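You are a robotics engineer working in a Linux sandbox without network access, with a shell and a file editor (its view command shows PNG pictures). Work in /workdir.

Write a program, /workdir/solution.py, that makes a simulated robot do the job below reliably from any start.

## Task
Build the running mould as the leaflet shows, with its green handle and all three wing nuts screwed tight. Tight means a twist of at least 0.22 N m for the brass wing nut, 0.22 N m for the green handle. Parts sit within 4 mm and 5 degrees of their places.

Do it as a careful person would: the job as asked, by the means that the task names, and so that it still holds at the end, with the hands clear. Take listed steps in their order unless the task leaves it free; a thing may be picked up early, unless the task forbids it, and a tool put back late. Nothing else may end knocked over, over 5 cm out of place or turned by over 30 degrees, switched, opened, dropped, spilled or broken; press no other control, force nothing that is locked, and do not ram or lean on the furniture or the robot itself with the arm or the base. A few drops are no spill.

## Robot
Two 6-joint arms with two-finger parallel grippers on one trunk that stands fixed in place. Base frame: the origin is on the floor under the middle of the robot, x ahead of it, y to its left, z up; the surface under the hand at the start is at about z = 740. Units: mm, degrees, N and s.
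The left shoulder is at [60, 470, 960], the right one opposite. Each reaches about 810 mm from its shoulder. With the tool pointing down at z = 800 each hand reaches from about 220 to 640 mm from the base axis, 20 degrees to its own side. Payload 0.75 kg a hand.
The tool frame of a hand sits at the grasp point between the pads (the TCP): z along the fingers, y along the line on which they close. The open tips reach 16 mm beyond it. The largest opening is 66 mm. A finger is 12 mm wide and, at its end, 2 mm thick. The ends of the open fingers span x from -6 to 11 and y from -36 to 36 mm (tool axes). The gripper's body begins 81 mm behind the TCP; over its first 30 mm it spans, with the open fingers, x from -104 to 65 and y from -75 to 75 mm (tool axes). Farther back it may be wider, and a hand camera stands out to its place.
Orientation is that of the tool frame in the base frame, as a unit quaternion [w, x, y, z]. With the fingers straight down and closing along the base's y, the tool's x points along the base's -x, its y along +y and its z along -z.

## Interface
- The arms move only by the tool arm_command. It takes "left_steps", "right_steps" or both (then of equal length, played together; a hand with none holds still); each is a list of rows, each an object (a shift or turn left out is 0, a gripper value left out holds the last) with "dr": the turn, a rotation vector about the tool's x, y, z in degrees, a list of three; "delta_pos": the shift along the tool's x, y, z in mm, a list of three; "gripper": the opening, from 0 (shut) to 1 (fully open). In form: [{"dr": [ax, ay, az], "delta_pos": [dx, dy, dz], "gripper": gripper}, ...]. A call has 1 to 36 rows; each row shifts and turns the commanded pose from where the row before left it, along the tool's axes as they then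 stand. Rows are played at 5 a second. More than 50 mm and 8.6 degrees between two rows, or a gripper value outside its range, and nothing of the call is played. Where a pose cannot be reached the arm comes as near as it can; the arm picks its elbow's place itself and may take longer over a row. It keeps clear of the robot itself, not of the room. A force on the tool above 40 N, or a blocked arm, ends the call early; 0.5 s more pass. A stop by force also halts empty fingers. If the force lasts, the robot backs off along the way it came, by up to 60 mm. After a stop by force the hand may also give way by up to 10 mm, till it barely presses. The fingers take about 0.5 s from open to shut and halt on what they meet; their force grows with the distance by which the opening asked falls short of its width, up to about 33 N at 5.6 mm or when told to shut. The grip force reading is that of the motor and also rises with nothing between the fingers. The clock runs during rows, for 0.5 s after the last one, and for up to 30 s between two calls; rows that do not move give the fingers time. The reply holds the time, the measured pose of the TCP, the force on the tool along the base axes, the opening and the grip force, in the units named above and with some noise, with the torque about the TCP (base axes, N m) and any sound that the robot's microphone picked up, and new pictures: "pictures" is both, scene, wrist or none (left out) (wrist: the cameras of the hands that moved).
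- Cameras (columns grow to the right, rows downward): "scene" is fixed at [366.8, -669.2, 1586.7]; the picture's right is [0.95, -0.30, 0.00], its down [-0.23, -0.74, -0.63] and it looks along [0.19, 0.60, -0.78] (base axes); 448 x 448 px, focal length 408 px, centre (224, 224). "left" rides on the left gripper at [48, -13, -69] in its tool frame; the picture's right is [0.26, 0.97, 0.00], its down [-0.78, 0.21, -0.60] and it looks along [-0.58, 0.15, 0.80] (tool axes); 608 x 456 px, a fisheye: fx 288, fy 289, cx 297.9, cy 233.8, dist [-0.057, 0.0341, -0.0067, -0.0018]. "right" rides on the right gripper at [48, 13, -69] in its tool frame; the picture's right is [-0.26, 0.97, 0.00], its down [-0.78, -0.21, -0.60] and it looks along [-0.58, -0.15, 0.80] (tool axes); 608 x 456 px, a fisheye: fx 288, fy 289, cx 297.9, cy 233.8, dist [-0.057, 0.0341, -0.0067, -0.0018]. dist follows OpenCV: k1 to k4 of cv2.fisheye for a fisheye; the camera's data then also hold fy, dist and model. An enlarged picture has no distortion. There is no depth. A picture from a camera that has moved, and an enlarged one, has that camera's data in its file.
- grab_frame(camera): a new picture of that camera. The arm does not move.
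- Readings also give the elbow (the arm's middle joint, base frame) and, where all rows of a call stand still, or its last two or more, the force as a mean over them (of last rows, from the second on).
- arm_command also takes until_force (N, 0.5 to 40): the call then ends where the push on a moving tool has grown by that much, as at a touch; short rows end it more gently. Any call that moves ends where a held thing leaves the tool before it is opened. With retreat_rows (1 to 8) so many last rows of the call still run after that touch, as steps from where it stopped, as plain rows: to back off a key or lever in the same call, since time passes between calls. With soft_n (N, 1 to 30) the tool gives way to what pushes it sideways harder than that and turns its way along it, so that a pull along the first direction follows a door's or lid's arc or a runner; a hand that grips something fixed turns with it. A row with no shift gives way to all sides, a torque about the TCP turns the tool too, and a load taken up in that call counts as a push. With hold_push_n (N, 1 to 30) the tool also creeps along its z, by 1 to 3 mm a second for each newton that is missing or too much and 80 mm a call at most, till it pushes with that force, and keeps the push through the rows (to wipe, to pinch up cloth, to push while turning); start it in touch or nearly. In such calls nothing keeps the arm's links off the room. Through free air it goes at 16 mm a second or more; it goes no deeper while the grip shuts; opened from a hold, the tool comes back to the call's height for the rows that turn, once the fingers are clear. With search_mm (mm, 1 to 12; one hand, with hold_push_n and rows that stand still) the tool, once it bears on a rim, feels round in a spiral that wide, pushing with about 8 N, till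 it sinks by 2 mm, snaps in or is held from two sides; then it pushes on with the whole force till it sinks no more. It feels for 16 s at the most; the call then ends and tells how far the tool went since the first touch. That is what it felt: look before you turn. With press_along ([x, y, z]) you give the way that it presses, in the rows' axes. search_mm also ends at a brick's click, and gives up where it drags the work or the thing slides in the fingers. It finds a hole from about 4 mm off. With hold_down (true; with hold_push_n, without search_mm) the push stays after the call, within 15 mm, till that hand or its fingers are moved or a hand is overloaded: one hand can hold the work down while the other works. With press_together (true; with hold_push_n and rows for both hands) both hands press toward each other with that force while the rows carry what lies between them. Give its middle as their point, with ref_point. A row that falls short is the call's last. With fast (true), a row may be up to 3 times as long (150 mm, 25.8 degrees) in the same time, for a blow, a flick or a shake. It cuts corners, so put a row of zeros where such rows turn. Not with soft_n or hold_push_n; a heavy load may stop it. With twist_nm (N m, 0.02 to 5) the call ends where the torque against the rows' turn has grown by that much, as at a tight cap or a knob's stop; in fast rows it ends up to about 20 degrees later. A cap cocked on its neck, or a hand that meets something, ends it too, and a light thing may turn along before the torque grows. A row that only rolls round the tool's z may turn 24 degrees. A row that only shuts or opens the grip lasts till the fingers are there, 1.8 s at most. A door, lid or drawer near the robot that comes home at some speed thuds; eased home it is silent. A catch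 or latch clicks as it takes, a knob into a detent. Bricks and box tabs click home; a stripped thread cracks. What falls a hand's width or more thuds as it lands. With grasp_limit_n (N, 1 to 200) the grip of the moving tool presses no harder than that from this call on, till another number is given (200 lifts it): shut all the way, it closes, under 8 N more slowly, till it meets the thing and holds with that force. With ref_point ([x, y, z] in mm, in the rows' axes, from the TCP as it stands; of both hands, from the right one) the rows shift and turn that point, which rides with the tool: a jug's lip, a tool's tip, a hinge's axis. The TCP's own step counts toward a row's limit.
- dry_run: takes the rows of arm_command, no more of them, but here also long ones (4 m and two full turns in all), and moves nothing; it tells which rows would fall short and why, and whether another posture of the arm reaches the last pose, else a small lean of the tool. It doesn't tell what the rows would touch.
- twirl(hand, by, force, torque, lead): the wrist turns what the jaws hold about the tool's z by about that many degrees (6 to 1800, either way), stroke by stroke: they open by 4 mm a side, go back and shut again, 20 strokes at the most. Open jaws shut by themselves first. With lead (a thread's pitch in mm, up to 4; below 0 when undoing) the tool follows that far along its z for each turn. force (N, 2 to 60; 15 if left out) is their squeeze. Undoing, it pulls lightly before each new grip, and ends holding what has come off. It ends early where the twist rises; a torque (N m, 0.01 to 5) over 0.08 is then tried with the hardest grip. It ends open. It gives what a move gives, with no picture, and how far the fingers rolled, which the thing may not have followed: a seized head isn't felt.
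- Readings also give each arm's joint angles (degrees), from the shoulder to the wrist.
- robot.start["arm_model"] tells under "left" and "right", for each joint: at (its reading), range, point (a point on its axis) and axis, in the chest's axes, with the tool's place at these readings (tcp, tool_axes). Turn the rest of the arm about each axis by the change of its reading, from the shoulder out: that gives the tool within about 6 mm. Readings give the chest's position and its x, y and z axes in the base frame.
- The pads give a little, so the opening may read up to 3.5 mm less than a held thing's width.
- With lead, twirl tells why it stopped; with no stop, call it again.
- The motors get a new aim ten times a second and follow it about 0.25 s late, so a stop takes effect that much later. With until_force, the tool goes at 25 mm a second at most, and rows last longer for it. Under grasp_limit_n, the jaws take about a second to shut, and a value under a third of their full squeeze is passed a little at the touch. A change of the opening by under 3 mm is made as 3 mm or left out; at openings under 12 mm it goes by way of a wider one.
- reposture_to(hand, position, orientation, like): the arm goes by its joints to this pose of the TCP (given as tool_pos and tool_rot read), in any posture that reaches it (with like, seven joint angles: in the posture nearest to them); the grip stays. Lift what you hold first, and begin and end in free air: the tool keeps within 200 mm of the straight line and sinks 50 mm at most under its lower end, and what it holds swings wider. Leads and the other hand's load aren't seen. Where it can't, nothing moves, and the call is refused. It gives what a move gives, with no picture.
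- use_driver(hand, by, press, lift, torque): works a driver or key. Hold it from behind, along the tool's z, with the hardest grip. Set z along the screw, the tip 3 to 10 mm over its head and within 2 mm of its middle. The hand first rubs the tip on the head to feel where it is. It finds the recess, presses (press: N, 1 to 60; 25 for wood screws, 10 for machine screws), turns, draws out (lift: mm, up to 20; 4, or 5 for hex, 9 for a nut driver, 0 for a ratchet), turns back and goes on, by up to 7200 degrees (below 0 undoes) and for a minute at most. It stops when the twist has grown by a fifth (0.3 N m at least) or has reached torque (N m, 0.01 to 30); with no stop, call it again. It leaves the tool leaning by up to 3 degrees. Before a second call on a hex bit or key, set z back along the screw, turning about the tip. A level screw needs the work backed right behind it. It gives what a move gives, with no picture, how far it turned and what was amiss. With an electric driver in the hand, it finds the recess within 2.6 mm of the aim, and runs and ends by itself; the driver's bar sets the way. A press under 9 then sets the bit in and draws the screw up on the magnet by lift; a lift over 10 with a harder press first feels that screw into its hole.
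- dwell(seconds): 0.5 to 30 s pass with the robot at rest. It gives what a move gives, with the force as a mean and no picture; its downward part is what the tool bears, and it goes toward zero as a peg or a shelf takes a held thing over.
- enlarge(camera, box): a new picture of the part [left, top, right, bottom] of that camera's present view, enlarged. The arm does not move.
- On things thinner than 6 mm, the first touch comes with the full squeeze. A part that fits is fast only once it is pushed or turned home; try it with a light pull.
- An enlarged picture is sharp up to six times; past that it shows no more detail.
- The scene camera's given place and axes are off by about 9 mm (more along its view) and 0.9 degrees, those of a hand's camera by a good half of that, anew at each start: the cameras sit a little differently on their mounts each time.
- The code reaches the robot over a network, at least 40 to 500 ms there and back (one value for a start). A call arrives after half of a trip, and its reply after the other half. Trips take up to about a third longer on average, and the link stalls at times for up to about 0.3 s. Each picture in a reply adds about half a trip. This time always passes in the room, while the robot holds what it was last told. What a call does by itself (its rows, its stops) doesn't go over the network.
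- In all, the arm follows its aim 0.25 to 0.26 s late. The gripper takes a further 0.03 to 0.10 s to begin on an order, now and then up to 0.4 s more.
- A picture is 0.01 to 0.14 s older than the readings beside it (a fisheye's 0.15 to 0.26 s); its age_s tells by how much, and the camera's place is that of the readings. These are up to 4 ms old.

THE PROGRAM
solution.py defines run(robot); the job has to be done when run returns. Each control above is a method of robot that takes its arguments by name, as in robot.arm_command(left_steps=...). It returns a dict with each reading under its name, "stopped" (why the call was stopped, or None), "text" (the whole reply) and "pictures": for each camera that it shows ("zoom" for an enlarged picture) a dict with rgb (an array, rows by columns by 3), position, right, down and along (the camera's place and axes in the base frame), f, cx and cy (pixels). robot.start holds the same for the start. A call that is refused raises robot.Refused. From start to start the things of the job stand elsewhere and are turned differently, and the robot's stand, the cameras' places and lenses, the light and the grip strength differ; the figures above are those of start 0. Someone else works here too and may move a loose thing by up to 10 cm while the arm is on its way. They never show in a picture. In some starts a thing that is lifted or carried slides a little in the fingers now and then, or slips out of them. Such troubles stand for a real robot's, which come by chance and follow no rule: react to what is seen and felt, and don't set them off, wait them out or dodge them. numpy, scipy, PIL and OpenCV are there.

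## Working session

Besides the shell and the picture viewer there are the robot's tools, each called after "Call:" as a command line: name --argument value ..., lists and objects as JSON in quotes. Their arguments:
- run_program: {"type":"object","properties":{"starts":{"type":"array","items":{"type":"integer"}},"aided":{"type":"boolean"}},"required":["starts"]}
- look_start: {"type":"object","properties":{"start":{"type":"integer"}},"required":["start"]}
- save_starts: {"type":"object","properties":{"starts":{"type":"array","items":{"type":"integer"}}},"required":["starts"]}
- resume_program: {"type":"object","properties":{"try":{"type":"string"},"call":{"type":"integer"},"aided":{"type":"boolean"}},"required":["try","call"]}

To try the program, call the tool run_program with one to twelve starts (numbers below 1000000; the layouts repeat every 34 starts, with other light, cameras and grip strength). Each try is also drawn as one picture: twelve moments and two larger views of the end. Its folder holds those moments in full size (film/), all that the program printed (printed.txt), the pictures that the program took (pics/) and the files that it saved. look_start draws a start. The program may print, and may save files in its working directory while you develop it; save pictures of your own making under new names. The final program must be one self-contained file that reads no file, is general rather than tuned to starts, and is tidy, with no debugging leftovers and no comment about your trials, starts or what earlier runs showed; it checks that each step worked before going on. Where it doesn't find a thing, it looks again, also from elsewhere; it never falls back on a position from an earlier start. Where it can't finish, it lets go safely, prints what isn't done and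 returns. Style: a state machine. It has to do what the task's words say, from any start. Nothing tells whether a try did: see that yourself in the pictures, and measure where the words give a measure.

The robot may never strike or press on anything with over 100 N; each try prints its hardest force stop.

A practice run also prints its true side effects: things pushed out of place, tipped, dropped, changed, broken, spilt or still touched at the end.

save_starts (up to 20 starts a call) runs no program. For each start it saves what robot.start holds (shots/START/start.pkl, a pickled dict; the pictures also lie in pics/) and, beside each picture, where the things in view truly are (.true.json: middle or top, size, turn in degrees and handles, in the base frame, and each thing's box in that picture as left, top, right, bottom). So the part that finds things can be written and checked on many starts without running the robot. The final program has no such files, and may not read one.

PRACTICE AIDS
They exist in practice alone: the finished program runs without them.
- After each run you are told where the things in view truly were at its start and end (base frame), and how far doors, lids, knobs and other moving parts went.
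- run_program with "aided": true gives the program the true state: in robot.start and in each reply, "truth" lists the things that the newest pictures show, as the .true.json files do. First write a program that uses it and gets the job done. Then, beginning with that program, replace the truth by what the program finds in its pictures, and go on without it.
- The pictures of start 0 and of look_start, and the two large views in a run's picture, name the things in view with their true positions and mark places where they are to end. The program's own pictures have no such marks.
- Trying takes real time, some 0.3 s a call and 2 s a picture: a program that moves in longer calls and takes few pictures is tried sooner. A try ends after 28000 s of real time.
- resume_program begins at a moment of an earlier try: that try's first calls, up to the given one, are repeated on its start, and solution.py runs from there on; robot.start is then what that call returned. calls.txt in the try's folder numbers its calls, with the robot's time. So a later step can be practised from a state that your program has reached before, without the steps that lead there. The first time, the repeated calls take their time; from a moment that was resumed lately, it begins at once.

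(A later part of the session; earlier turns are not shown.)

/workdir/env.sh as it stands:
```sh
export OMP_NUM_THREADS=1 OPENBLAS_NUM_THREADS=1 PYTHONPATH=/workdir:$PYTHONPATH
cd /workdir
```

View /workdir/tmp/a.png

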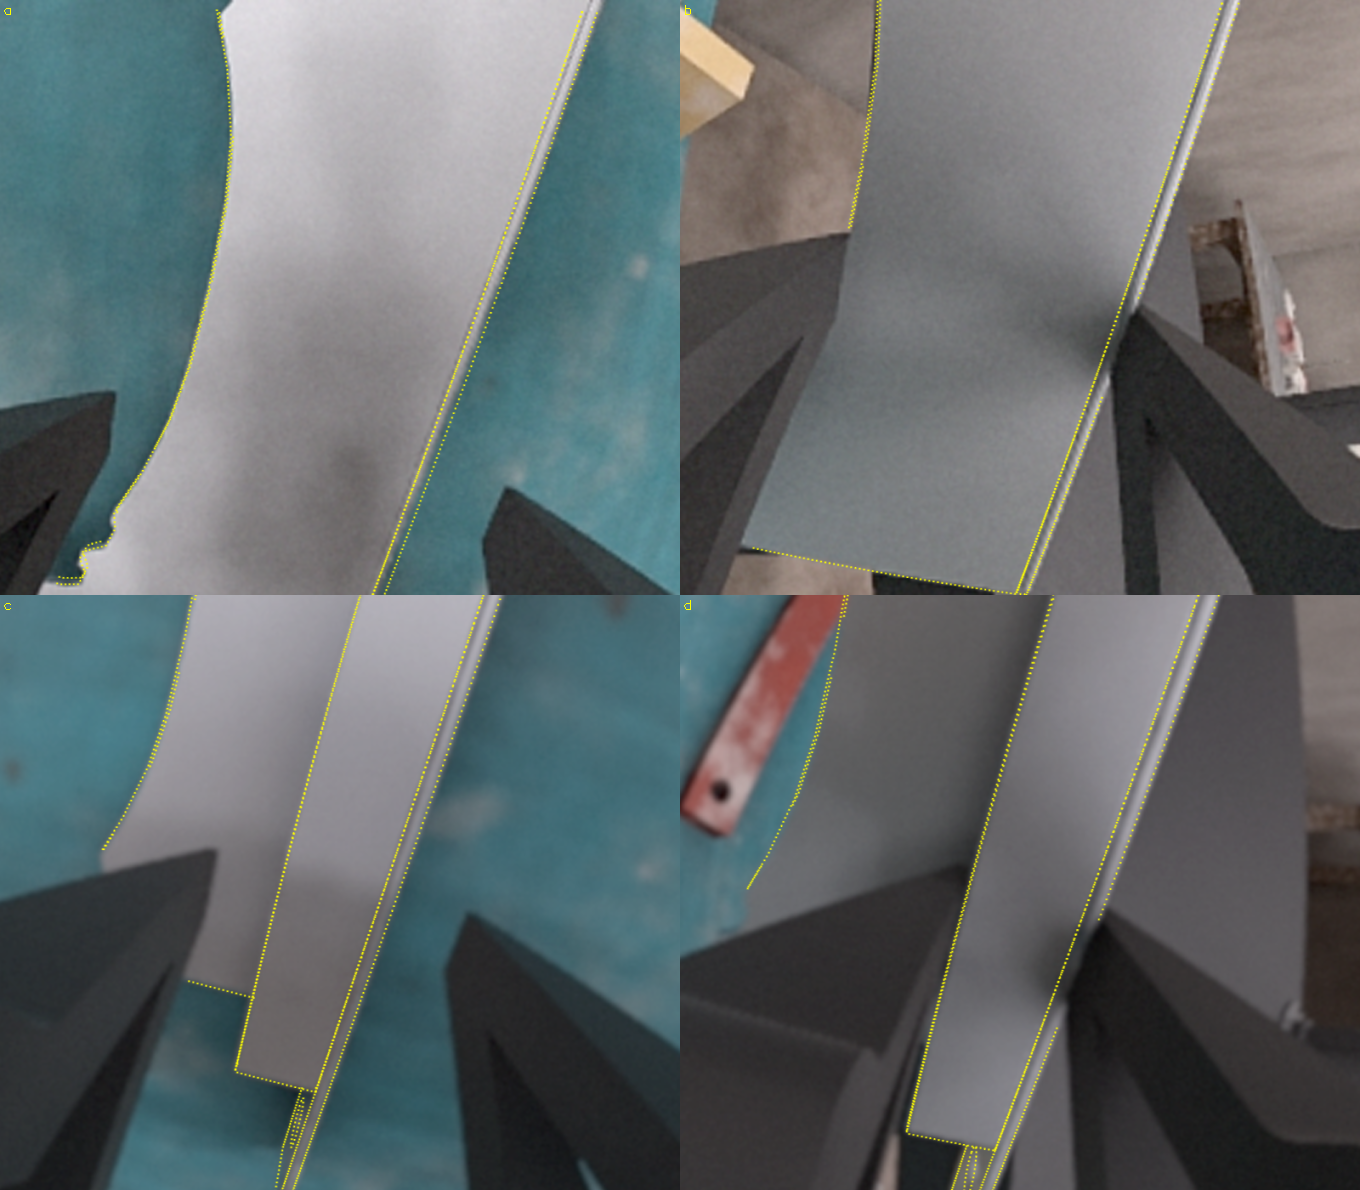

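```bash
. /workdir/env.sh; cd /workdir; wc -l src/*.py
```

```text
    39 src/dev0.py
    53 src/dev1.py
    30 src/e2.py
    11 src/e3.py
    22 src/e4.py
    30 src/e5.py
    13 src/e6.py
     5 src/e7.py
     9 src/e8.py
     7 src/go.py
    45 src/kin0.py
   113 src/p1_geometry.py
   186 src/p2_shapes.py
   199 src/p3_vision.py
   282 src/p4_arms.py
   209 src/p5_motion.py
   192 src/p6_finding.py
   431 src/p7_planning.py
   244 src/p8_handling.py
   332 src/p9_building.py
   193 src/p9z_job.py
    75 src/vis0.py
    67 src/x0.py
    15 src/x1.py
    14 src/x2.py
    14 src/x3.py
    20 src/x4.py
     9 src/x5.py
    21 src/x6.py
    10 src/x7.py
    15 src/x8.py
  2905 total
```

```bash
. /workdir/env.sh; cd /workdir; cat src/p1*.py src/p2*.py
```

```text
"""Builds the running mould of the leaflet with two soft arms and their hand cameras.

The program calibrates both arms on the bench's texture, finds the parts by fitting their
shapes to the pictures, and then runs a state machine with one state for each step of the job.
Lengths are in mm and angles in degrees; poses are 4 x 4 matrices in the base frame.
"""
import collections
import copy
import enum
import functools
import itertools

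import cv2
import numpy as np
from scipy.linalg import block_diag
from scipy.spatial import ConvexHull
from scipy.spatial.transform import Rotation

BENCH = 740.0
X, Y, Z = np.eye(3)


# ---------------------------------------------------------------- geometry

def rx(angle):
    c, s = np.cos(np.radians(angle)), np.sin(np.radians(angle))
    return np.array([[1, 0, 0], [0, c, -s], [0, s, c]])


def ry(angle):
    c, s = np.cos(np.radians(angle)), np.sin(np.radians(angle))
    return np.array([[c, 0, s], [0, 1, 0], [-s, 0, c]])


def rz(angle):
    c, s = np.cos(np.radians(angle)), np.sin(np.radians(angle))
    return np.array([[c, -s, 0], [s, c, 0], [0, 0, 1]])


def rmat(vector):
    return cv2.Rodrigues(np.radians(np.asarray(vector, float)))[0]


def rvec(R):
    return np.degrees(Rotation.from_matrix(R[:3, :3]).as_rotvec())


def pose(R=None, p=None):
    T = np.eye(4)
    if R is not None:
        T[:3, :3] = R
    if p is not None:
        T[:3, 3] = p
    return T


def inv(T):
    return pose(T[:3, :3].T, -T[:3, :3].T @ T[:3, 3])


def apply(T, points):
    return np.asarray(points) @ T[:3, :3].T + T[:3, 3]


def shifted(T, by):
    T = T.copy()
    T[..., :3, 3] += by
    return T


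def turned(T, R, about):
    return pose(R @ T[:3, :3], about + R @ (T[:3, 3] - about))


def blend(A, B, share):
    turn = rmat(share * rvec(B[:3, :3] @ A[:3, :3].T))
    return pose(turn @ A[:3, :3], A[:3, 3] + share * (B[:3, 3] - A[:3, 3]))


def norm(v):
    return np.linalg.norm(v, axis=-1)


def unit(v):
    v = np.asarray(v, float)
    return v / np.maximum(norm(v)[..., None], 1e-12)


def angle_between(a, b):
    return float(np.degrees(np.arccos(np.clip(unit(a) @ unit(b), -1, 1))))


def azimuth(v):
    return float(np.degrees(np.arctan2(v[1], v[0])))


def gap(A, B):
    """Distance and angle between two poses."""
    return float(norm(A[:3, 3] - B[:3, 3])), float(norm(rvec(A[:3, :3] @ B[:3, :3].T)))


def swing(a, b):
    """The least rotation that turns direction a into b."""
    return rmat(unit(np.cross(a, b)) * angle_between(a, b))


def frame(z, y, p):
    """The pose at p with this z axis and its y axis nearest to y."""
    z = unit(z)
    x = unit(np.cross(y, z))
    return pose(np.array([x, np.cross(z, x), z]).T, p)


# ---------------------------------------------------------------- shapes

class Shape:
    """Convex solids, for hiding and for collisions, and the edges that a camera sees of them."""

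    def __init__(self):
        self.hulls, self.edges, self.lathes = [], [], []

    def solid(self, corners):
        self.hulls.append(np.asarray(corners, float))
        return self

    def line(self, points, closed=False):
        points = np.asarray(points, float)
        self.edges += list(zip(points, np.roll(points, -1, 0)))[:None if closed else -1]
        return self

    def prism(self, axis, span, outline, pieces=None, sharp=None):
        """An outline drawn out along an axis; a hollow outline needs its convex pieces."""
        ends = [np.insert(np.array(outline, float), axis, at, 1) for at in span]
        self.line(ends[0], True).line(ends[1], True)
        self.edges += [(ends[0][i], ends[1][i]) for i in sharp or range(len(outline))]
        for piece in pieces or [outline]:
            self.solid(np.vstack([np.insert(np.array(piece, float), axis, at, 1) for at in span]))
        return self

    def box(self, x, y, z):
        return self.prism(2, z, rectangle(x, y))

    def block(self, x, y, z):
        return self.solid(list(itertools.product(x, y, z)))

    def ring(self, x, y, z, radius):
        return self.line(circle(radius, 20, z) + [x, y, 0], True)

    def lathe(self, x, y, profile, count=24):
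        """A convex turned body about a vertical axis, from its (radius, height) profile."""
        self.lathes.append(np.vstack([circle(radius, count, z) for radius, z in profile]) + [x, y, 0])
        return self.solid(np.vstack([circle(radius, count // 2, z) for radius, z in profile]) + [x, y, 0])

    def stud(self, x, y, foot, top):
        return self.lathe(x, y, [(STUD, foot), (STUD, top)], 16)

    def done(self, spacing=6.0):
        planes, skin = [], []
        for corners in self.hulls:
            hull = ConvexHull(corners)
            planes.append(np.unique(hull.equations.round(5), axis=0))
            skin.append(corners[hull.vertices])
            for i, j in {tuple(sorted(e)) for t in hull.simplices for e in itertools.combinations(t, 2)}:
                count = int(norm(corners[i] - corners[j]) / spacing) + 2
                skin.append(np.linspace(corners[i], corners[j], count)[1:-1])
        self.planes = np.vstack(planes).astype(np.float32)
        self.first = np.cumsum([0] + [len(p) for p in planes[:-1]])
        skin = np.vstack(skin)
        self.skin = skin[np.unique((skin / (0.6 * spacing)).round(), axis=0, return_index=True)[1]]
        self.corners = np.vstack(self.hulls)
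        self.centre = (self.corners.min(0) + self.corners.max(0)) / 2
        self.half = self.corners.max(0) - self.centre
        self.radius = norm(self.corners - self.centre).max()
        self.edges = np.array(self.edges).reshape(-1, 2, 3)
        return self

    def distance(self, points):
        """How far points lie outside at the least; below 0 inside."""
        heights = self.planes[:, :3] @ points.T.astype(np.float32) + self.planes[:, 3:]
        return np.maximum.reduceat(heights, self.first).min(0)

    def hides(self, eye, points, grow=-0.2):
        """Which points the shape, grown by so much, hides from the eye."""
        outside = (self.planes[:, :3] @ eye + self.planes[:, 3] - grow).astype(np.float32)[:, None]
        rate = self.planes[:, :3] @ (points - eye).T.astype(np.float32)
        rate[np.abs(rate) < 1e-6] = 1e-6
        at = -outside / rate
        enter = np.maximum.reduceat(np.where(rate < 0, at, 0), self.first)
        leave = np.minimum.reduceat(np.where(rate > 0, at, 1), self.first)
        return (np.maximum(enter, 0) < np.minimum(leave, 1)).any(0)

    def contours(self, eye):
        """The edges, with the outlines that the turned bodies show to this eye."""
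        found = [self.edges]
        for points in self.lathes:
            towards = unit(points.mean(0) - eye)
            local = (points - eye) @ frame(towards, np.eye(3)[np.abs(towards).argmin()], eye)[:3, :3]
            rim = points[cv2.convexHull((local[:, :2] / local[:, 2:]).astype(np.float32), returnPoints=False)[:, 0]]
            found.append(np.stack([rim, np.roll(rim, -1, 0)], 1))
        return np.vstack(found)


def rectangle(a, b):
    return [(a[0], b[0]), (a[1], b[0]), (a[1], b[1]), (a[0], b[1])]


def circle(radius, count, z=0.0):
    turn = np.arange(count) * 2 * np.pi / count
    return np.stack([radius * np.cos(turn), radius * np.sin(turn), np.full(count, z)], 1)


STUD = 3.7
CENTRE_STUD, STOCK_STUD = np.array([0.0, 8.0]), np.array([0.0, 140.0])
LOW_STUD, HIGH_STUD = np.array([-110.0, 0.0]), np.array([110.0, 0.0])
ARCH = [(0, 17), (1, 20.5), (4, 21.6), (7, 20.4), (9, 21.5), (11, 25.1), (15, 26.4), (18, 25.9), (27, 30.1),
        (37, 33.1), (47, 34.6), (60, 35.1)]


def arch(first, last, drop):
    half = [(along * (last - first) / 120, height - drop) for along, height in ARCH]
    return [(first + a, b) for a, b in half] + [(last - a, b) for a, b in half[-2::-1]]


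def arch_pieces(curve, near, far, foot, top):
    return [rectangle((near, curve[0][0]), (foot, top)), rectangle((curve[-1][0], far), (foot, top)),
            rectangle((near, far), (curve[11][1], top)),
            [curve[2], curve[5], curve[9], (curve[9][0], top), (near, top)],
            [curve[-3], curve[-6], curve[-10], (curve[-10][0], top), (far, top)]]


def slipper_shape():
    shape = Shape().box((-130, 130), (-25, 25), (0, 17.6)).stud(*CENTRE_STUD, 17.6, 78.9)
    for side, top in ((-1, 71.8), (1, 83.8)):
        shape.box((110 * side - 15.8, 110 * side + 15.8), (-19.8, 19.8), (17.6, top)).stud(110 * side, 0, top, top + 19)
        shape.prism(1, (-22, 22), [(9.7 * side, 17.6), (34 * side, 17.6), (22.2 * side, 39.5), (9.7 * side, 39.5)])
    return shape.done()


def stock_shape():
    curve = arch(23, 143, 0)
    outline = [(143, 0), (167, 0), (167, 70), (-54, 70), (-54, 0), (-34, 0), (-34, 18), (18, 18), (18, 0), (23, 0)]
    pieces = arch_pieces(curve, 18, 167, 0, 70) + [rectangle((-54, -34), (0, 70)), rectangle((-54, 23), (18, 70))]
    return Shape().prism(0, (-9, 9), outline + curve, pieces, range(10)).ring(0, 0, 70, 4.4).stud(0, 132, 70, 102.7).done()


def template_shape():
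    curve = arch(23.2, 141, 3.1)
    outline = [(141, 2), (157, 2), (157, 70), (20, 70), (20, 2), (23.2, 2)]
    shape = Shape().prism(0, (9.5, 11.5), outline + curve, arch_pieces(curve, 20, 157, 2, 72), range(6))
    shape.box((-11.5, 11.5), (-20, 157), (70, 72)).box((-11.5, -9.5), (20, 157), (56, 70))
    for y, z in itertools.product((0, 132), (70, 72)):
        shape.ring(0, y, z, 5)
    return shape.done()


def brace_shape():
    return Shape().box((-103, 103), (-12, 12), (0, 11.6)).ring(-89, 0, 11.6, 5.1).ring(89, 0, 11.6, 5.1).done()


def nut_shape():
    shape = Shape().lathe(0, 0, [(8, 0), (6.6, 9.1)])
    shape.ring(0, 0, 0, 8).ring(0, 0, 0, 4.4).ring(0, 0, 9.1, 6.6).ring(0, 0, 9.1, 4.4)
    wing = [(7.6, 1.2), (12.1, 2), (19.1, 9), (20.6, 15.1), (18.1, 19.2), (13, 18.7), (6.3, 9.3)]
    for side in (-1, 1):
        shape.prism(1, (-1.7, 1.7), [(side * x, z) for x, z in wing])
    return shape.done(4)


def handle_shape():
    knob = [(11, 16), (16, 23), (17.7, 28), (18, 33), (17.7, 38), (16.3, 41.5), (13, 44)]
    return Shape().lathe(0, 0, [(11.5, 0), (11.5, 8), (11, 16)]).lathe(0, 0, knob).ring(0, 0, 8, 11.5).done()


def rest_shape():
    return Shape().box((-30, 30), (-97.5, 97.5), (0, 9.5)).box((-8, 8), (-77.3, 77.3), (9.5, 82)).done()


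def leaflet_shape():
    face = [(-210, -96.5, 0), (210, -96.5, 0), (210, 29, 267), (-210, 29, 267)]
    return Shape().line(face, True).solid(face + [(-210, 96.5, 0), (210, 96.5, 0)]).done(12)


@functools.cache
def hand_shape(width, whole=True):
    """A gripper opened so many mm, or only its fingers, in the tool frame."""
    shape = Shape()
    levels = [(16, (-2.3, 8.3), (0, 2)), (-35, (-21, 20), (4.3, 22)), (-55, (-29, 30), (6, 26.5)), (-74, (-21, 21), (6, 26.5))]
    for side in (-1, 1):
        shape.solid([(x, side * (width / 2 + y), z) for z, xs, ys in levels for x in xs for y in ys])
    if whole:
        shape.block((-37, 33), (-78, 78), (-104, -74)).block((40, 68), (-32, 32), (-100, -66))
        shape.block((-117, 45), (-28, 28), (-150, -96))
    return shape.done(5)


SHAPES = dict(slipper=slipper_shape(), stock=stock_shape(), template=template_shape(), brace=brace_shape(),
              nut=nut_shape(), handle=handle_shape(), rest=rest_shape(), leaflet=leaflet_shape())
```

```bash
. /workdir/env.sh; cd /workdir; cat src/p3*.py src/p4*.py
```

```text
# ---------------------------------------------------------------- pictures and fitting

class Body:
    """A shape at a pose; once it is mounted, it moves with its base."""

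    def __init__(self, name, shape, T):
        self.name, self.shape, self.base, self.seat = name, shape, None, T

    @property
    def T(self):
        return self.seat if self.base is None else self.base.T @ self.seat

    @T.setter
    def T(self, T):
        self.seat = T if self.base is None else inv(self.base.T) @ T

    def mount(self, base):
        T, self.base = self.T, base
        self.T = T

    @property
    def centre(self):
        return apply(self.T, self.shape.centre)

    def at(self, T):
        return Body(self.name, self.shape, T)


class View:
    """A picture, the pose of its camera, and the parts of the robot that may be in its way."""

    def __init__(self, picture, T, blinds=()):
        self.rgb, self.T, self.blinds = picture['rgb'], T, list(blinds)
        self.focal = np.array([picture['f'], picture.get('fy', picture['f'])])
        self.middle = np.array([picture['cx'], picture['cy']]) - 0.5
        self.lens = picture.get('dist')
        self.size = np.array(self.rgb.shape[1::-1])
        self.cache = {}

    @property
    def centre(self):
        return self.T[:3, 3]

    def _stretch(self, angle):
        k, a = self.lens, np.minimum(angle * angle, 1.8)
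        return 1 + a * (k[0] + a * (k[1] + a * (k[2] + a * k[3])))

    def project(self, points):
        local = (points - self.T[:3, 3]) @ self.T[:3, :3]
        if self.lens is None:
            return local[..., :2] / np.maximum(local[..., 2:], 1e-3) * self.focal + self.middle
        off = np.maximum(norm(local[..., :2]), 1e-9)
        angle = np.arctan2(off, local[..., 2])
        return local[..., :2] * (angle * self._stretch(angle) / off)[..., None] * self.focal + self.middle

    def rays(self, pixels):
        flat = (pixels - self.middle) / self.focal
        if self.lens is None:
            local = unit(np.concatenate([flat, np.ones_like(flat[..., :1])], -1))
        else:
            angle = off = np.maximum(norm(flat), 1e-9)[..., None]
            for _ in range(5):
                angle = off / self._stretch(angle)
            local = np.concatenate([flat / off * np.sin(angle), np.cos(angle)], -1)
        return local @ self.T[:3, :3].T

    def ground(self, pixels, z=BENCH):
        rays = self.rays(pixels)
        return self.centre + rays * (z - self.centre[2]) / np.minimum(rays[..., 2:], -1e-3)

    def shows(self, pixels, margin=3):
        inside = ((pixels >= margin) & (pixels < self.size - 1 - margin)).all(-1)
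        if self.lens is not None:
            inside &= norm(pixels - self.middle) < IMAGE_CIRCLE - margin
        return inside

    def sees(self, points, bodies=()):
        """Which points lie in the picture with none of these bodies or the robot before them."""
        seen = self.shows(self.project(points))
        for body, grow in [(b, -0.2) for b in bodies] + [(b, 0.8) for b in self.blinds]:
            towards = body.centre - self.centre
            along = np.clip((points - self.centre) @ towards / norm(points - self.centre) ** 2, 0, 1)
            near = seen & (norm((points - self.centre) * along[:, None] - towards) < body.shape.radius + 2)
            if near.any():
                back = inv(body.T)
                seen[near] = ~body.shape.hides(apply(back, self.centre), apply(back, points[near]), grow)
        return seen

    def smooth(self):
        if 'smooth' not in self.cache:
            self.cache['smooth'] = cv2.GaussianBlur(np.sqrt(self.rgb.astype(np.float32) + 8), (0, 0), 0.7)
        return self.cache['smooth']


IMAGE_CIRCLE = 292


def sample(image, pixels):
    """The image between its pixels; pixels has two leading axes."""
    return cv2.remap(image, pixels.astype(np.float32), None, cv2.INTER_LINEAR, borderMode=cv2.BORDER_REPLICATE)


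def edge_points(view, body, bodies, spacing):
    """Points so many pixels apart on the body's visible edges: their edge, share along it and place."""
    edges = body.shape.contours(apply(inv(body.T), view.centre))
    whole = np.flatnonzero(np.isfinite(edges).all((1, 2)))
    ends = apply(body.T, edges[whole])
    lengths = norm(np.diff(unit(ends - view.centre), axis=1))[:, 0] * view.focal[0]
    run = np.concatenate([[0], np.cumsum(lengths)])
    at = np.arange(spacing / 2, run[-1], spacing)
    index = np.searchsorted(run, at) - 1
    share = (at - run[index]) / lengths[index]
    points = ends[index, 0] + share[:, None] * (ends[index, 1] - ends[index, 0])
    seen = view.sees(points, bodies)
    return whole[index[seen]], share[seen], edges[whole[index[seen]]]


class Edges:
    """The steps of colour that a picture shows across a body's edges, up to reach pixels off."""

    def __init__(self, view, body, bodies, reach, spacing=5.0):
        self.view, self.body = view, body
        self.index, self.share, ends = edge_points(view, body, bodies, spacing)
        self.points = ends[:, 0] + self.share[:, None] * (ends[:, 1] - ends[:, 0])
        if not len(ends):
            return
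        self.pixels = view.project(apply(body.T, self.points))
        along = unit(view.project(apply(body.T, self.points + 0.1 * unit(ends[:, 1] - ends[:, 0]))) - self.pixels)
        self.across = along[:, ::-1] * [1, -1]
        offsets = np.arange(-reach - 2, reach + 3)
        line = self.pixels[:, None] + self.across[:, None] * offsets[:, None]
        profile = sum(sample(view.smooth(), line + k * along[:, None]) for k in (-1.5, 0, 1.5)) / 3
        step = norm(profile[:, 2:] - profile[:, :-2])
        left, mid, right = step[:, :-2], step[:, 1:-1], step[:, 2:]
        peak = (mid >= left) & (mid > right) & view.shows(line[:, 2:-2])
        strength = np.where(peak, np.clip((mid - 0.22) / 0.6, 0, 1), 0)
        place = offsets[2:-2] + 0.5 * (right - left) / np.maximum(2 * mid - left - right, 1e-6)
        best = np.argsort(-np.where(peak, mid, 0), 1)[:, :4]
        self.strength = np.take_along_axis(strength, best, 1)
        self.offset = np.take_along_axis(np.where(peak, place, 0), best, 1)

    def misses(self, width):
        """For each point: how far it lies from its likeliest step, and that step's weight."""
        moved = ((self.view.project(apply(self.body.T, self.points)) - self.pixels) * self.across).sum(1)
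        miss = moved[:, None] - self.offset
        weight = self.strength / (1 + (miss / width) ** 2) ** 2
        best = weight.argmax(1)[:, None]
        return np.take_along_axis(miss, best, 1)[:, 0], np.take_along_axis(weight, best, 1)[:, 0]

    def slopes(self):
        """The points in the room, and how their misses grow as they move along its axes."""
        points = apply(self.body.T, self.points)
        pixels = self.view.project(points + 0.01 * np.vstack([np.zeros(3), np.eye(3)])[:, None])
        return points, ((pixels[1:] - pixels[0]) * self.across).sum(-1).T / 0.01


def nudge(thing, step):
    thing.T = shifted(turned(thing.T, rmat(step[3:]), thing.centre), step[:3])


def slack(shifts, turns, axes=np.eye(3)):
    """The weight of a guess that may be off by so much along and about these axes."""
    return block_diag(*(axes @ np.diag(np.ones(3) / np.square(off)) @ axes.T for off in (shifts, turns)))


def fit(views, loose, fixed=(), reaches=(8, 4, 2), spacing=5.0):
    """Moves bodies till their edges lie on those in the pictures; loose maps each to its slack.

    Returns for each body the share of its edge points that found an edge, and their number.
    """
    bodies = sorted(loose, key=lambda body: body.base is None)
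    seats = [body.seat for body in bodies]
    slot = {body: slice(6 * i, 6 * i + 6) for i, body in enumerate(bodies)}
    prior = block_diag(*(loose[body] for body in bodies))
    for reach in reaches:
        found = [Edges(view, body, bodies + list(fixed), reach, spacing) for view in views for body in bodies]
        found = [edges for edges in found if len(edges.points)]
        for width in (0.7 * reach, 0.45 * reach, 0.35 * reach):
            guesses = [body.at(body.T @ inv(body.seat) @ seat) for body, seat in zip(bodies, seats)]
            drift = np.concatenate([np.r_[b.centre - g.centre, rvec(b.T[:3, :3] @ g.T[:3, :3].T)] for b, g in zip(bodies, guesses)])
            H, g = prior, prior @ drift
            for edges in found:
                miss, weight = edges.misses(width)
                points, slopes = edges.slopes()
                J = np.zeros((len(miss), len(prior)))
                for body in {edges.body, edges.body.base} & set(bodies):
                    J[:, slot[body]] = np.hstack([slopes, np.radians(np.cross(points - body.centre, slopes))])
                weight = weight / (0.7 + 0.3 * reach) ** 2
                H, g = H + J.T @ (J * weight[:, None]), g + J.T @ (weight * miss)
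            step = -np.linalg.solve(H, g)
            for body in bodies:
                nudge(body, step[slot[body]])
    result = {}
    for body in bodies:
        weights = np.concatenate([edges.misses(1.5)[1] for edges in found if edges.body is body] + [[]])
        result[body] = float(weights.sum() / max(len(weights), 1)), len(weights)
    return result


# ---------------------------------------------------------------- arms

LIMITS = np.array([[-170, 170], [-100, 69.5], [4, 172], [-172, 172], [5, 124], [-172, 172]], float)
FRICTION, LOAD_FRICTION = np.array([0.26, 0.13, 0.13, 0.08, 0.07, 0.29]), 0.48
SOFTNESS = np.array([0, 0.107, 0.099, 0.4, 0.29, 0])
MASSES = dict(slipper=0.22, stock=0.12, template=0.1, brace=0.04, nut=0.015, handle=0.02)
ERROR_SIZES = np.array([2.5] * 6 + [1.5, 1.5, 3, 0.5, 0.5] + [5] * 3 + [0.5] * 3)
UPPER_ARM, FOREARM, HAND = np.array([59.55, 0, 300]), 300.0, 199.7
OPEN, TIP, PAD_X = 66.0, 16.0, 3.0


def picture_pose(picture):
    axes = np.array([picture['right'], picture['down'], picture['along']]).T
    return pose(Rotation.from_matrix(axes).as_matrix(), picture['position'])


class Arm:
    """An arm's readings, what it was told, and the errors that lie between its readings and the room."""

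    def __init__(self, name, start):
        self.name, self.side = name, 1 if name == 'right' else -1
        self.shoulder = np.array([60.0, -470 * self.side, 960])
        self.errors = np.zeros(len(ERROR_SIZES))
        self.picture = start['pictures'][name]
        self.mount = inv(self.reported(start)) @ picture_pose(self.picture)
        self.read(start)
        self.opening, self.adrift, self.push = OPEN, True, 0.0
        self.load = self.hold = self.grasp = self.sureness = None
        self.told(self.aim_for(self.q))

    def reported(self, reply):
        w, x, y, z = reply[self.name + '_tool_rot']
        return pose(Rotation.from_quat([x, y, z, w]).as_matrix(), reply[self.name + '_tool_pos'])

    def read(self, reply):
        self.q = self.fused(np.delete(np.array(reply[self.name + '_joint angles'], float), 2), self.reported(reply))
        self.width, self.twist = reply[self.name + '_width'], -reply[self.name + '_wrist_torque'][2]

    def fused(self, q, T):
        """Joint angles that agree best with these angles and this reported pose."""
        axes, points, reached = self.chain(q)
        J = np.vstack([np.radians(np.cross(axes, reached[:3, 3] - points)).T, axes.T])
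        miss = np.r_[T[:3, 3] - reached[:3, 3], rvec(T[:3, :3] @ reached[:3, :3].T)]
        weight = np.repeat([0.1, 0.035], 3) ** -2.0
        return q + np.linalg.solve(J.T @ (J * weight[:, None]) + np.eye(6) / 0.03 ** 2, J.T @ (weight * miss))

    def chain(self, q):
        """The joints' axes, a point on each, and the tool's pose, as the robot reckons them."""
        waist = rz(self.side * q[0])
        elbow = self.shoulder + waist @ ry(q[1]) @ UPPER_ARM
        forearm = waist @ ry(q[1] + q[2])
        wrist = elbow + forearm[:, 2] * FOREARM
        rolled = forearm @ rz(self.side * q[3])
        R = rolled @ ry(q[4]) @ rz(self.side * q[5])
        axes = [self.side * Z, waist[:, 1], waist[:, 1], self.side * forearm[:, 2], rolled[:, 1], self.side * R[:, 2]]
        return np.array(axes), np.array([self.shoulder] * 2 + [elbow] + [wrist] * 3), pose(R, wrist + R[:, 2] * HAND)

    def aim_for(self, q, way=0):
        """The aim that brings the soft joints to a posture against weight and friction, each moving this way."""
        axes, points, T = self.chain(q)
        weights = [(0.81, points[2], 2), (1.09, points[3], 3), (0.95, apply(T, [-27, 0, -80]), 6),
                   (-self.push / 9.81, apply(T, TIP * Z), 6)]
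        if self.load:
            weights.append((MASSES[self.load.name], apply(T @ self.hold, self.load.shape.centre), 6))
        sag = SOFTNESS * sum(mass * (np.cross(place - points, 9.81e-3 * Z) * axes).sum(1) * (np.arange(6) < joints)
                             for mass, place, joints in weights)
        return q + sag + way * (FRICTION + LOAD_FRICTION * np.abs(sag))

    def told(self, aim):
        self.aim, self.sent = aim, self.chain(aim)[2]

    def row(self, aim):
        """The row that takes the arm's aim there; what the robot rounds off is made up in the next."""
        step = inv(self.sent) @ self.chain(aim)[2]
        moving = np.r_[[(aim != self.aim)[:5].any()] * 5, (aim != self.aim).any()]
        shift, turn = np.split(np.r_[step[:3, 3].round(1), rvec(step).round(2)] * moving, 2)
        self.aim, self.sent = aim, self.sent @ pose(rmat(turn), shift)
        return dict(delta_pos=shift.tolist(), dr=turn.tolist(), gripper=self.opening / OPEN)

    def base(self):
        tilt = rmat([*self.errors[9:11], 0])
        return pose(tilt, self.shoulder + self.errors[6:9] - tilt @ self.shoulder)

    def tool(self, q=None):
        """Where the tool truly is at these readings."""
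        return self.base() @ self.chain((self.q if q is None else q) + self.errors[:6])[2]

    def eye(self):
        """The camera's true pose in the tool frame."""
        return pose(rmat(self.errors[14:]), self.errors[11:14]) @ self.mount

    def camera(self, q=None):
        return self.tool(q) @ self.eye()

    def postures(self, poses):
        """The readings at which the tool truly has these poses; nan where it cannot get."""
        poses = inv(self.base()) @ poses
        wrist = poses[..., :3, 3] - HAND * poses[..., :3, 2] - self.shoulder
        waist, out, upper = np.arctan2(wrist[..., 1], wrist[..., 0]), norm(wrist[..., :2]), norm(UPPER_ARM)
        cosine = (norm(wrist) ** 2 - upper ** 2 - FOREARM ** 2) / (2 * upper * FOREARM)
        bend = np.arccos(np.where(np.abs(cosine) <= 1, cosine, np.nan))
        lean = np.arctan2(out, wrist[..., 2]) - np.arctan2(FOREARM * np.sin(bend), upper + FOREARM * np.cos(bend))
        cw, sw, cp, sp = np.cos(waist), np.sin(waist), np.cos(lean + bend), np.sin(lean + bend)
        forearm = np.stack([cw * cp, sw * cp, -sp, -sw, cw, 0 * cw, cw * sp, sw * sp, cp], -1).reshape(cw.shape + (3, 3))
        M, kink = forearm @ poses[..., :3, :3], np.arctan2(UPPER_ARM[0], UPPER_ARM[2])
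        q = np.stack([self.side * waist, lean - kink, bend + kink, self.side * np.arctan2(M[..., 1, 2], M[..., 0, 2]),
                      np.arccos(np.clip(M[..., 2, 2], -1, 1)), self.side * np.arctan2(M[..., 2, 1], -M[..., 2, 0])], -1)
        q = (np.degrees(q) - self.errors[:6] + 180) % 360 - 180
        return np.where(((q > LIMITS[:, 0]) & (q < LIMITS[:, 1])).all(-1)[..., None], q, np.nan)

    def spared(self, goal):
        """A posture with the tool at the goal's place that spares the shoulder a small move, in which it would jerk."""
        stuck = self.q[1] - goal[1]
        if abs(stuck) > 0.5:
            return goal
        axes, points, T = self.chain(goal)
        J = np.vstack([np.radians(np.cross(axes, T[:3, 3] - points)).T, 1.2 * axes.T])
        return goal + np.insert(np.linalg.lstsq(np.delete(J, 1, 1), -stuck * J[:, 1], rcond=None)[0], 1, stuck)

    def effort(self, a, b):
        """How many rows at full speed lie between two postures."""
        poses = [self.chain(q)[2] for q in np.linspace(a, b, 4)]
        return 3 * max(max(np.array(gap(A, B)) / [43, 7.4]) for A, B in zip(poses, poses[1:]))

    def bridge(self, a, b):
        """The aims that lead from aim a to aim b in steps that a row can take."""
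        if (a[:5] == b[:5]).all():
            short = abs(a[5] - b[5]) < 23
        else:
            short = (np.array(gap(self.chain(a)[2], self.chain(b)[2])) < [49, 8.4]).all() and np.abs(a - b).max() < 25
        return [b] if short else self.bridge(a, (a + b) / 2) + self.bridge((a + b) / 2, b)

    def raised(self, q, rise):
        """A posture like q with the hand about so much higher."""
        lean = np.degrees(rise / max(norm((self.chain(q)[1][3] - self.shoulder)[:2]), 250))
        return np.clip(q + [0, -lean, 0, 0, lean * np.cos(np.radians(q[3])), 0], LIMITS[:, 0], LIMITS[:, 1])

    def hand(self, T=None, width=None, whole=True):
        shape = hand_shape(round(self.width if width is None else width), whole)
        return Body(self.name, shape, self.tool() if T is None else T)

    def limbs(self, q=None):
        """Points along the arm, each the middle of a ball of radius LIMB."""
        points, T = self.chain((self.q if q is None else q) + self.errors[:6])[1:]
        return apply(self.base(), np.vstack([np.linspace(points[1], points[2], 7), np.linspace(points[2], points[3], 9)[1:],
                                             points[3] + 40 * T[:3, 2]]))


LIMB = 42.0


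# ---------------------------------------------------------------- calibration on the bench's texture

MAP_STEP, MAP_CORNER, MAP_SIZE = 1.25, np.array([150.0, -800.0]), (600, 1280)


def disc(size):
    return cv2.getStructuringElement(cv2.MORPH_ELLIPSE, (size, size))


def bench_pixels(view):
    """The picture's log brightness, and where it shows the bare bench."""
    red, green, blue = np.moveaxis(np.log(cv2.GaussianBlur(view.rgb.astype(np.float32), (0, 0), 0.8) + 4), 2, 0)
    teal, cool = (green + blue) / 2 - red, blue - green
    core = (teal > 0.3) & (green > 3.55) & (cool > -0.2)
    if core.sum() < 500:
        return red, np.zeros_like(core)
    usual_teal, usual_cool = np.median(teal[core]), np.median(cool[core])
    core = (teal > 0.4 * usual_teal) & (green > 3.55) & (cool > usual_cool - 0.25)
    bench = cv2.morphologyEx(cv2.morphologyEx(core.astype(np.uint8), cv2.MORPH_OPEN, disc(3)), cv2.MORPH_CLOSE, disc(11))
    other = ((teal < -0.1) | (cool < usual_cool - 0.35) | (green < 3.4)).astype(np.uint8)
    return red, cv2.erode(bench & ~cv2.morphologyEx(other, cv2.MORPH_OPEN, disc(2)), disc(7)) > 0


def bench_map(view):
    """The bench's fine texture as this view shows it from above, and where it shows it."""
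    cells = (np.moveaxis(np.mgrid[:MAP_SIZE[0]:4, :MAP_SIZE[1]:4], 0, 2) + 1.5) * MAP_STEP + MAP_CORNER
    points = np.insert(cells, 2, BENCH, 2)
    blur = norm(points - view.centre) ** 2 / (view.centre[2] - BENCH) / view.focal[0]
    coarse = np.dstack([view.project(points), blur]).astype(np.float32)
    fine = cv2.resize(coarse, MAP_SIZE[::-1], interpolation=cv2.INTER_LINEAR)
    brightness, bench = bench_pixels(view)
    shown = cv2.remap(bench.astype(np.float32), fine[..., :2].copy(), None, cv2.INTER_NEAREST) * (fine[..., 2] < 3.2)
    texture = sample(np.ascontiguousarray(brightness), fine[..., :2]) * shown
    near, wide = (cv2.GaussianBlur(texture, (0, 0), s) / (cv2.GaussianBlur(shown, (0, 0), s) + 1e-4) for s in (1, 7))
    return (near - wide) * shown, shown


def matching_spots(first, second, reach, half=14, stride=22):
    """Pairs of places on two maps of the bench that show the same spot."""
    size, rim = 2 * half + 1, half + reach
    usable = (cv2.blur(first[1], (size, size)) > 0.93) & (cv2.blur(second[1], (size, size)) > (0.93 if reach < 10 else 0.5))
    pairs = []
    for i, j in np.argwhere(usable[rim:-rim:stride, rim:-rim:stride]) * stride + rim:
        likeness = cv2.matchTemplate(second[0][i - rim:i + rim + 1, j - rim:j + rim + 1],
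                                     first[0][i - half:i + half + 1, j - half:j + half + 1], cv2.TM_CCOEFF_NORMED)
        a, b = np.unravel_index(likeness.argmax(), likeness.shape)
        if not 0.6 < likeness[a, b] < 0.9999 or min(a, b) == 0 or max(a, b) == 2 * reach:
            continue
        c = likeness[a - 1:a + 2, b - 1:b + 2]
        twist = (c[2, 2] + c[0, 0] - c[2, 0] - c[0, 2]) / 4
        bend = -np.array([[c[2, 1] + c[0, 1] - 2 * c[1, 1], twist], [twist, c[1, 2] + c[1, 0] - 2 * c[1, 1]]])
        if np.linalg.eigvalsh(bend)[0] > 0.015:
            shift = np.linalg.solve(bend, [c[2, 1] - c[0, 1], c[1, 2] - c[1, 0]]) / 2 + [a - reach, b - reach]
            pairs.append([[i, j], shift + [i, j]])
    if len(pairs) < 8:
        return None
    pairs = np.array(pairs) * MAP_STEP + MAP_CORNER
    agree = cv2.findHomography(pairs[:, 0], pairs[:, 1], cv2.RANSAC, 1.0 if reach < 10 else 2.0)[1].ravel() > 0
    return np.insert(pairs[agree], 2, BENCH, 2) if agree.sum() >= 8 else None


def ground_slopes(view, pixels):
    """Where pixels lie on the bench, and how these places move with the view's six degrees of freedom."""
    points = view.ground(pixels)
    ray = points - view.centre
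    moves = np.concatenate([np.broadcast_to(np.eye(3), (len(ray), 3, 3)), np.radians(np.cross(np.eye(3), ray[:, None]))], 1)
    return points[:, :2], (moves[..., :2] - moves[..., 2:] * (ray[:, :2] / ray[:, 2:])[:, None]).transpose(0, 2, 1)


def difference(A, B):
    return np.r_[A[:3, 3] - B[:3, 3], rvec(A[:3, :3] @ B[:3, :3].T)]


def adjust(arms, views, matches, width):
    """One step of the bundle adjustment of the views' poses and the arms' errors; returns the misses."""
    count, first = len(ERROR_SIZES), 6 * len(views)
    H, g, misses = np.zeros((first + 2 * count,) * 2), np.zeros(first + 2 * count), []

    def add(slots, J, miss, weight):
        H[np.ix_(slots, slots)] += J.T @ (J * weight[:, None])
        g[slots] += J.T @ (weight * miss)

    for i, j, *pixels in matches:
        (here, A), (there, B) = ground_slopes(views[i], pixels[0]), ground_slopes(views[j], pixels[1])
        misses.append(norm(here - there))
        add(np.r_[6 * i:6 * i + 6, 6 * j:6 * j + 6], np.concatenate([A, -B], 2).reshape(-1, 12), (here - there).ravel(),
            np.repeat(2 / (1 + (misses[-1] / width) ** 2), 2))
    for k, arm in enumerate(arms):
        slots, errors = first + count * k + np.arange(count), arm.errors
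        add(slots, np.eye(count), errors, ERROR_SIZES ** -2.0)
        for i, view in enumerate(views):
            if view.arm is arm:
                expected, slopes = arm.camera(view.q), []
                for step in 0.01 * np.eye(count):
                    arm.errors = errors + step
                    slopes.append(difference(expected, arm.camera(view.q)) / 0.01)
                arm.errors, miss = errors, difference(view.T, expected) / VIEW_SLACK
                add(np.r_[6 * i:6 * i + 6, slots], np.hstack([np.eye(6), np.transpose(slopes)]) / VIEW_SLACK[:, None], miss,
                    np.full(6, 1 / (1 + miss @ miss / 100)))
    step = -np.linalg.solve(H, g)
    for i, view in enumerate(views):
        nudge(view, step[6 * i:6 * i + 6])
    for k, arm in enumerate(arms):
        arm.errors = arm.errors + step[first + count * k:][:count]
    return np.concatenate(misses)


VIEW_SLACK = np.repeat([0.3, 0.08], 3)


def calibrate(arms, views):
    """Finds the arms' errors from the bench's texture; tells whether the views then agree."""
    for reach in (52, 36, 12, 4):
        maps = [bench_map(view) for view in views]
        shown = np.array([m[1][::16, ::16].ravel() for m in maps])
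        overlap = shown @ shown.T * (1 - np.eye(len(views)))
        across = overlap * [[a.arm is not b.arm for a in views] for b in views]
        pairs = {tuple(sorted((i, j))) for table, most in ((overlap, 5), (across, 2))
                 for i, row in enumerate(table) for j in np.argsort(-row)[:most] if row[j] > 20}
        spots = {(i, j): matching_spots(maps[i], maps[j], reach) for i, j in pairs}
        matches = [(i, j, views[i].project(s[:, 0]), views[j].project(s[:, 1])) for (i, j), s in spots.items() if s is not None]
        if not matches:
            return False
        for width in (reach, reach / 2, reach / 4, 2, 1):
            misses = adjust(arms, views, matches, width)
    for view in views:
        view.blinds = [view.arm.hand(view.T @ inv(view.arm.eye()), view.width, False)]
    linked = {k for match in matches for k in match[:2]}
    return np.median(misses) < 0.5 and len(linked) > 0.7 * len(views)
```

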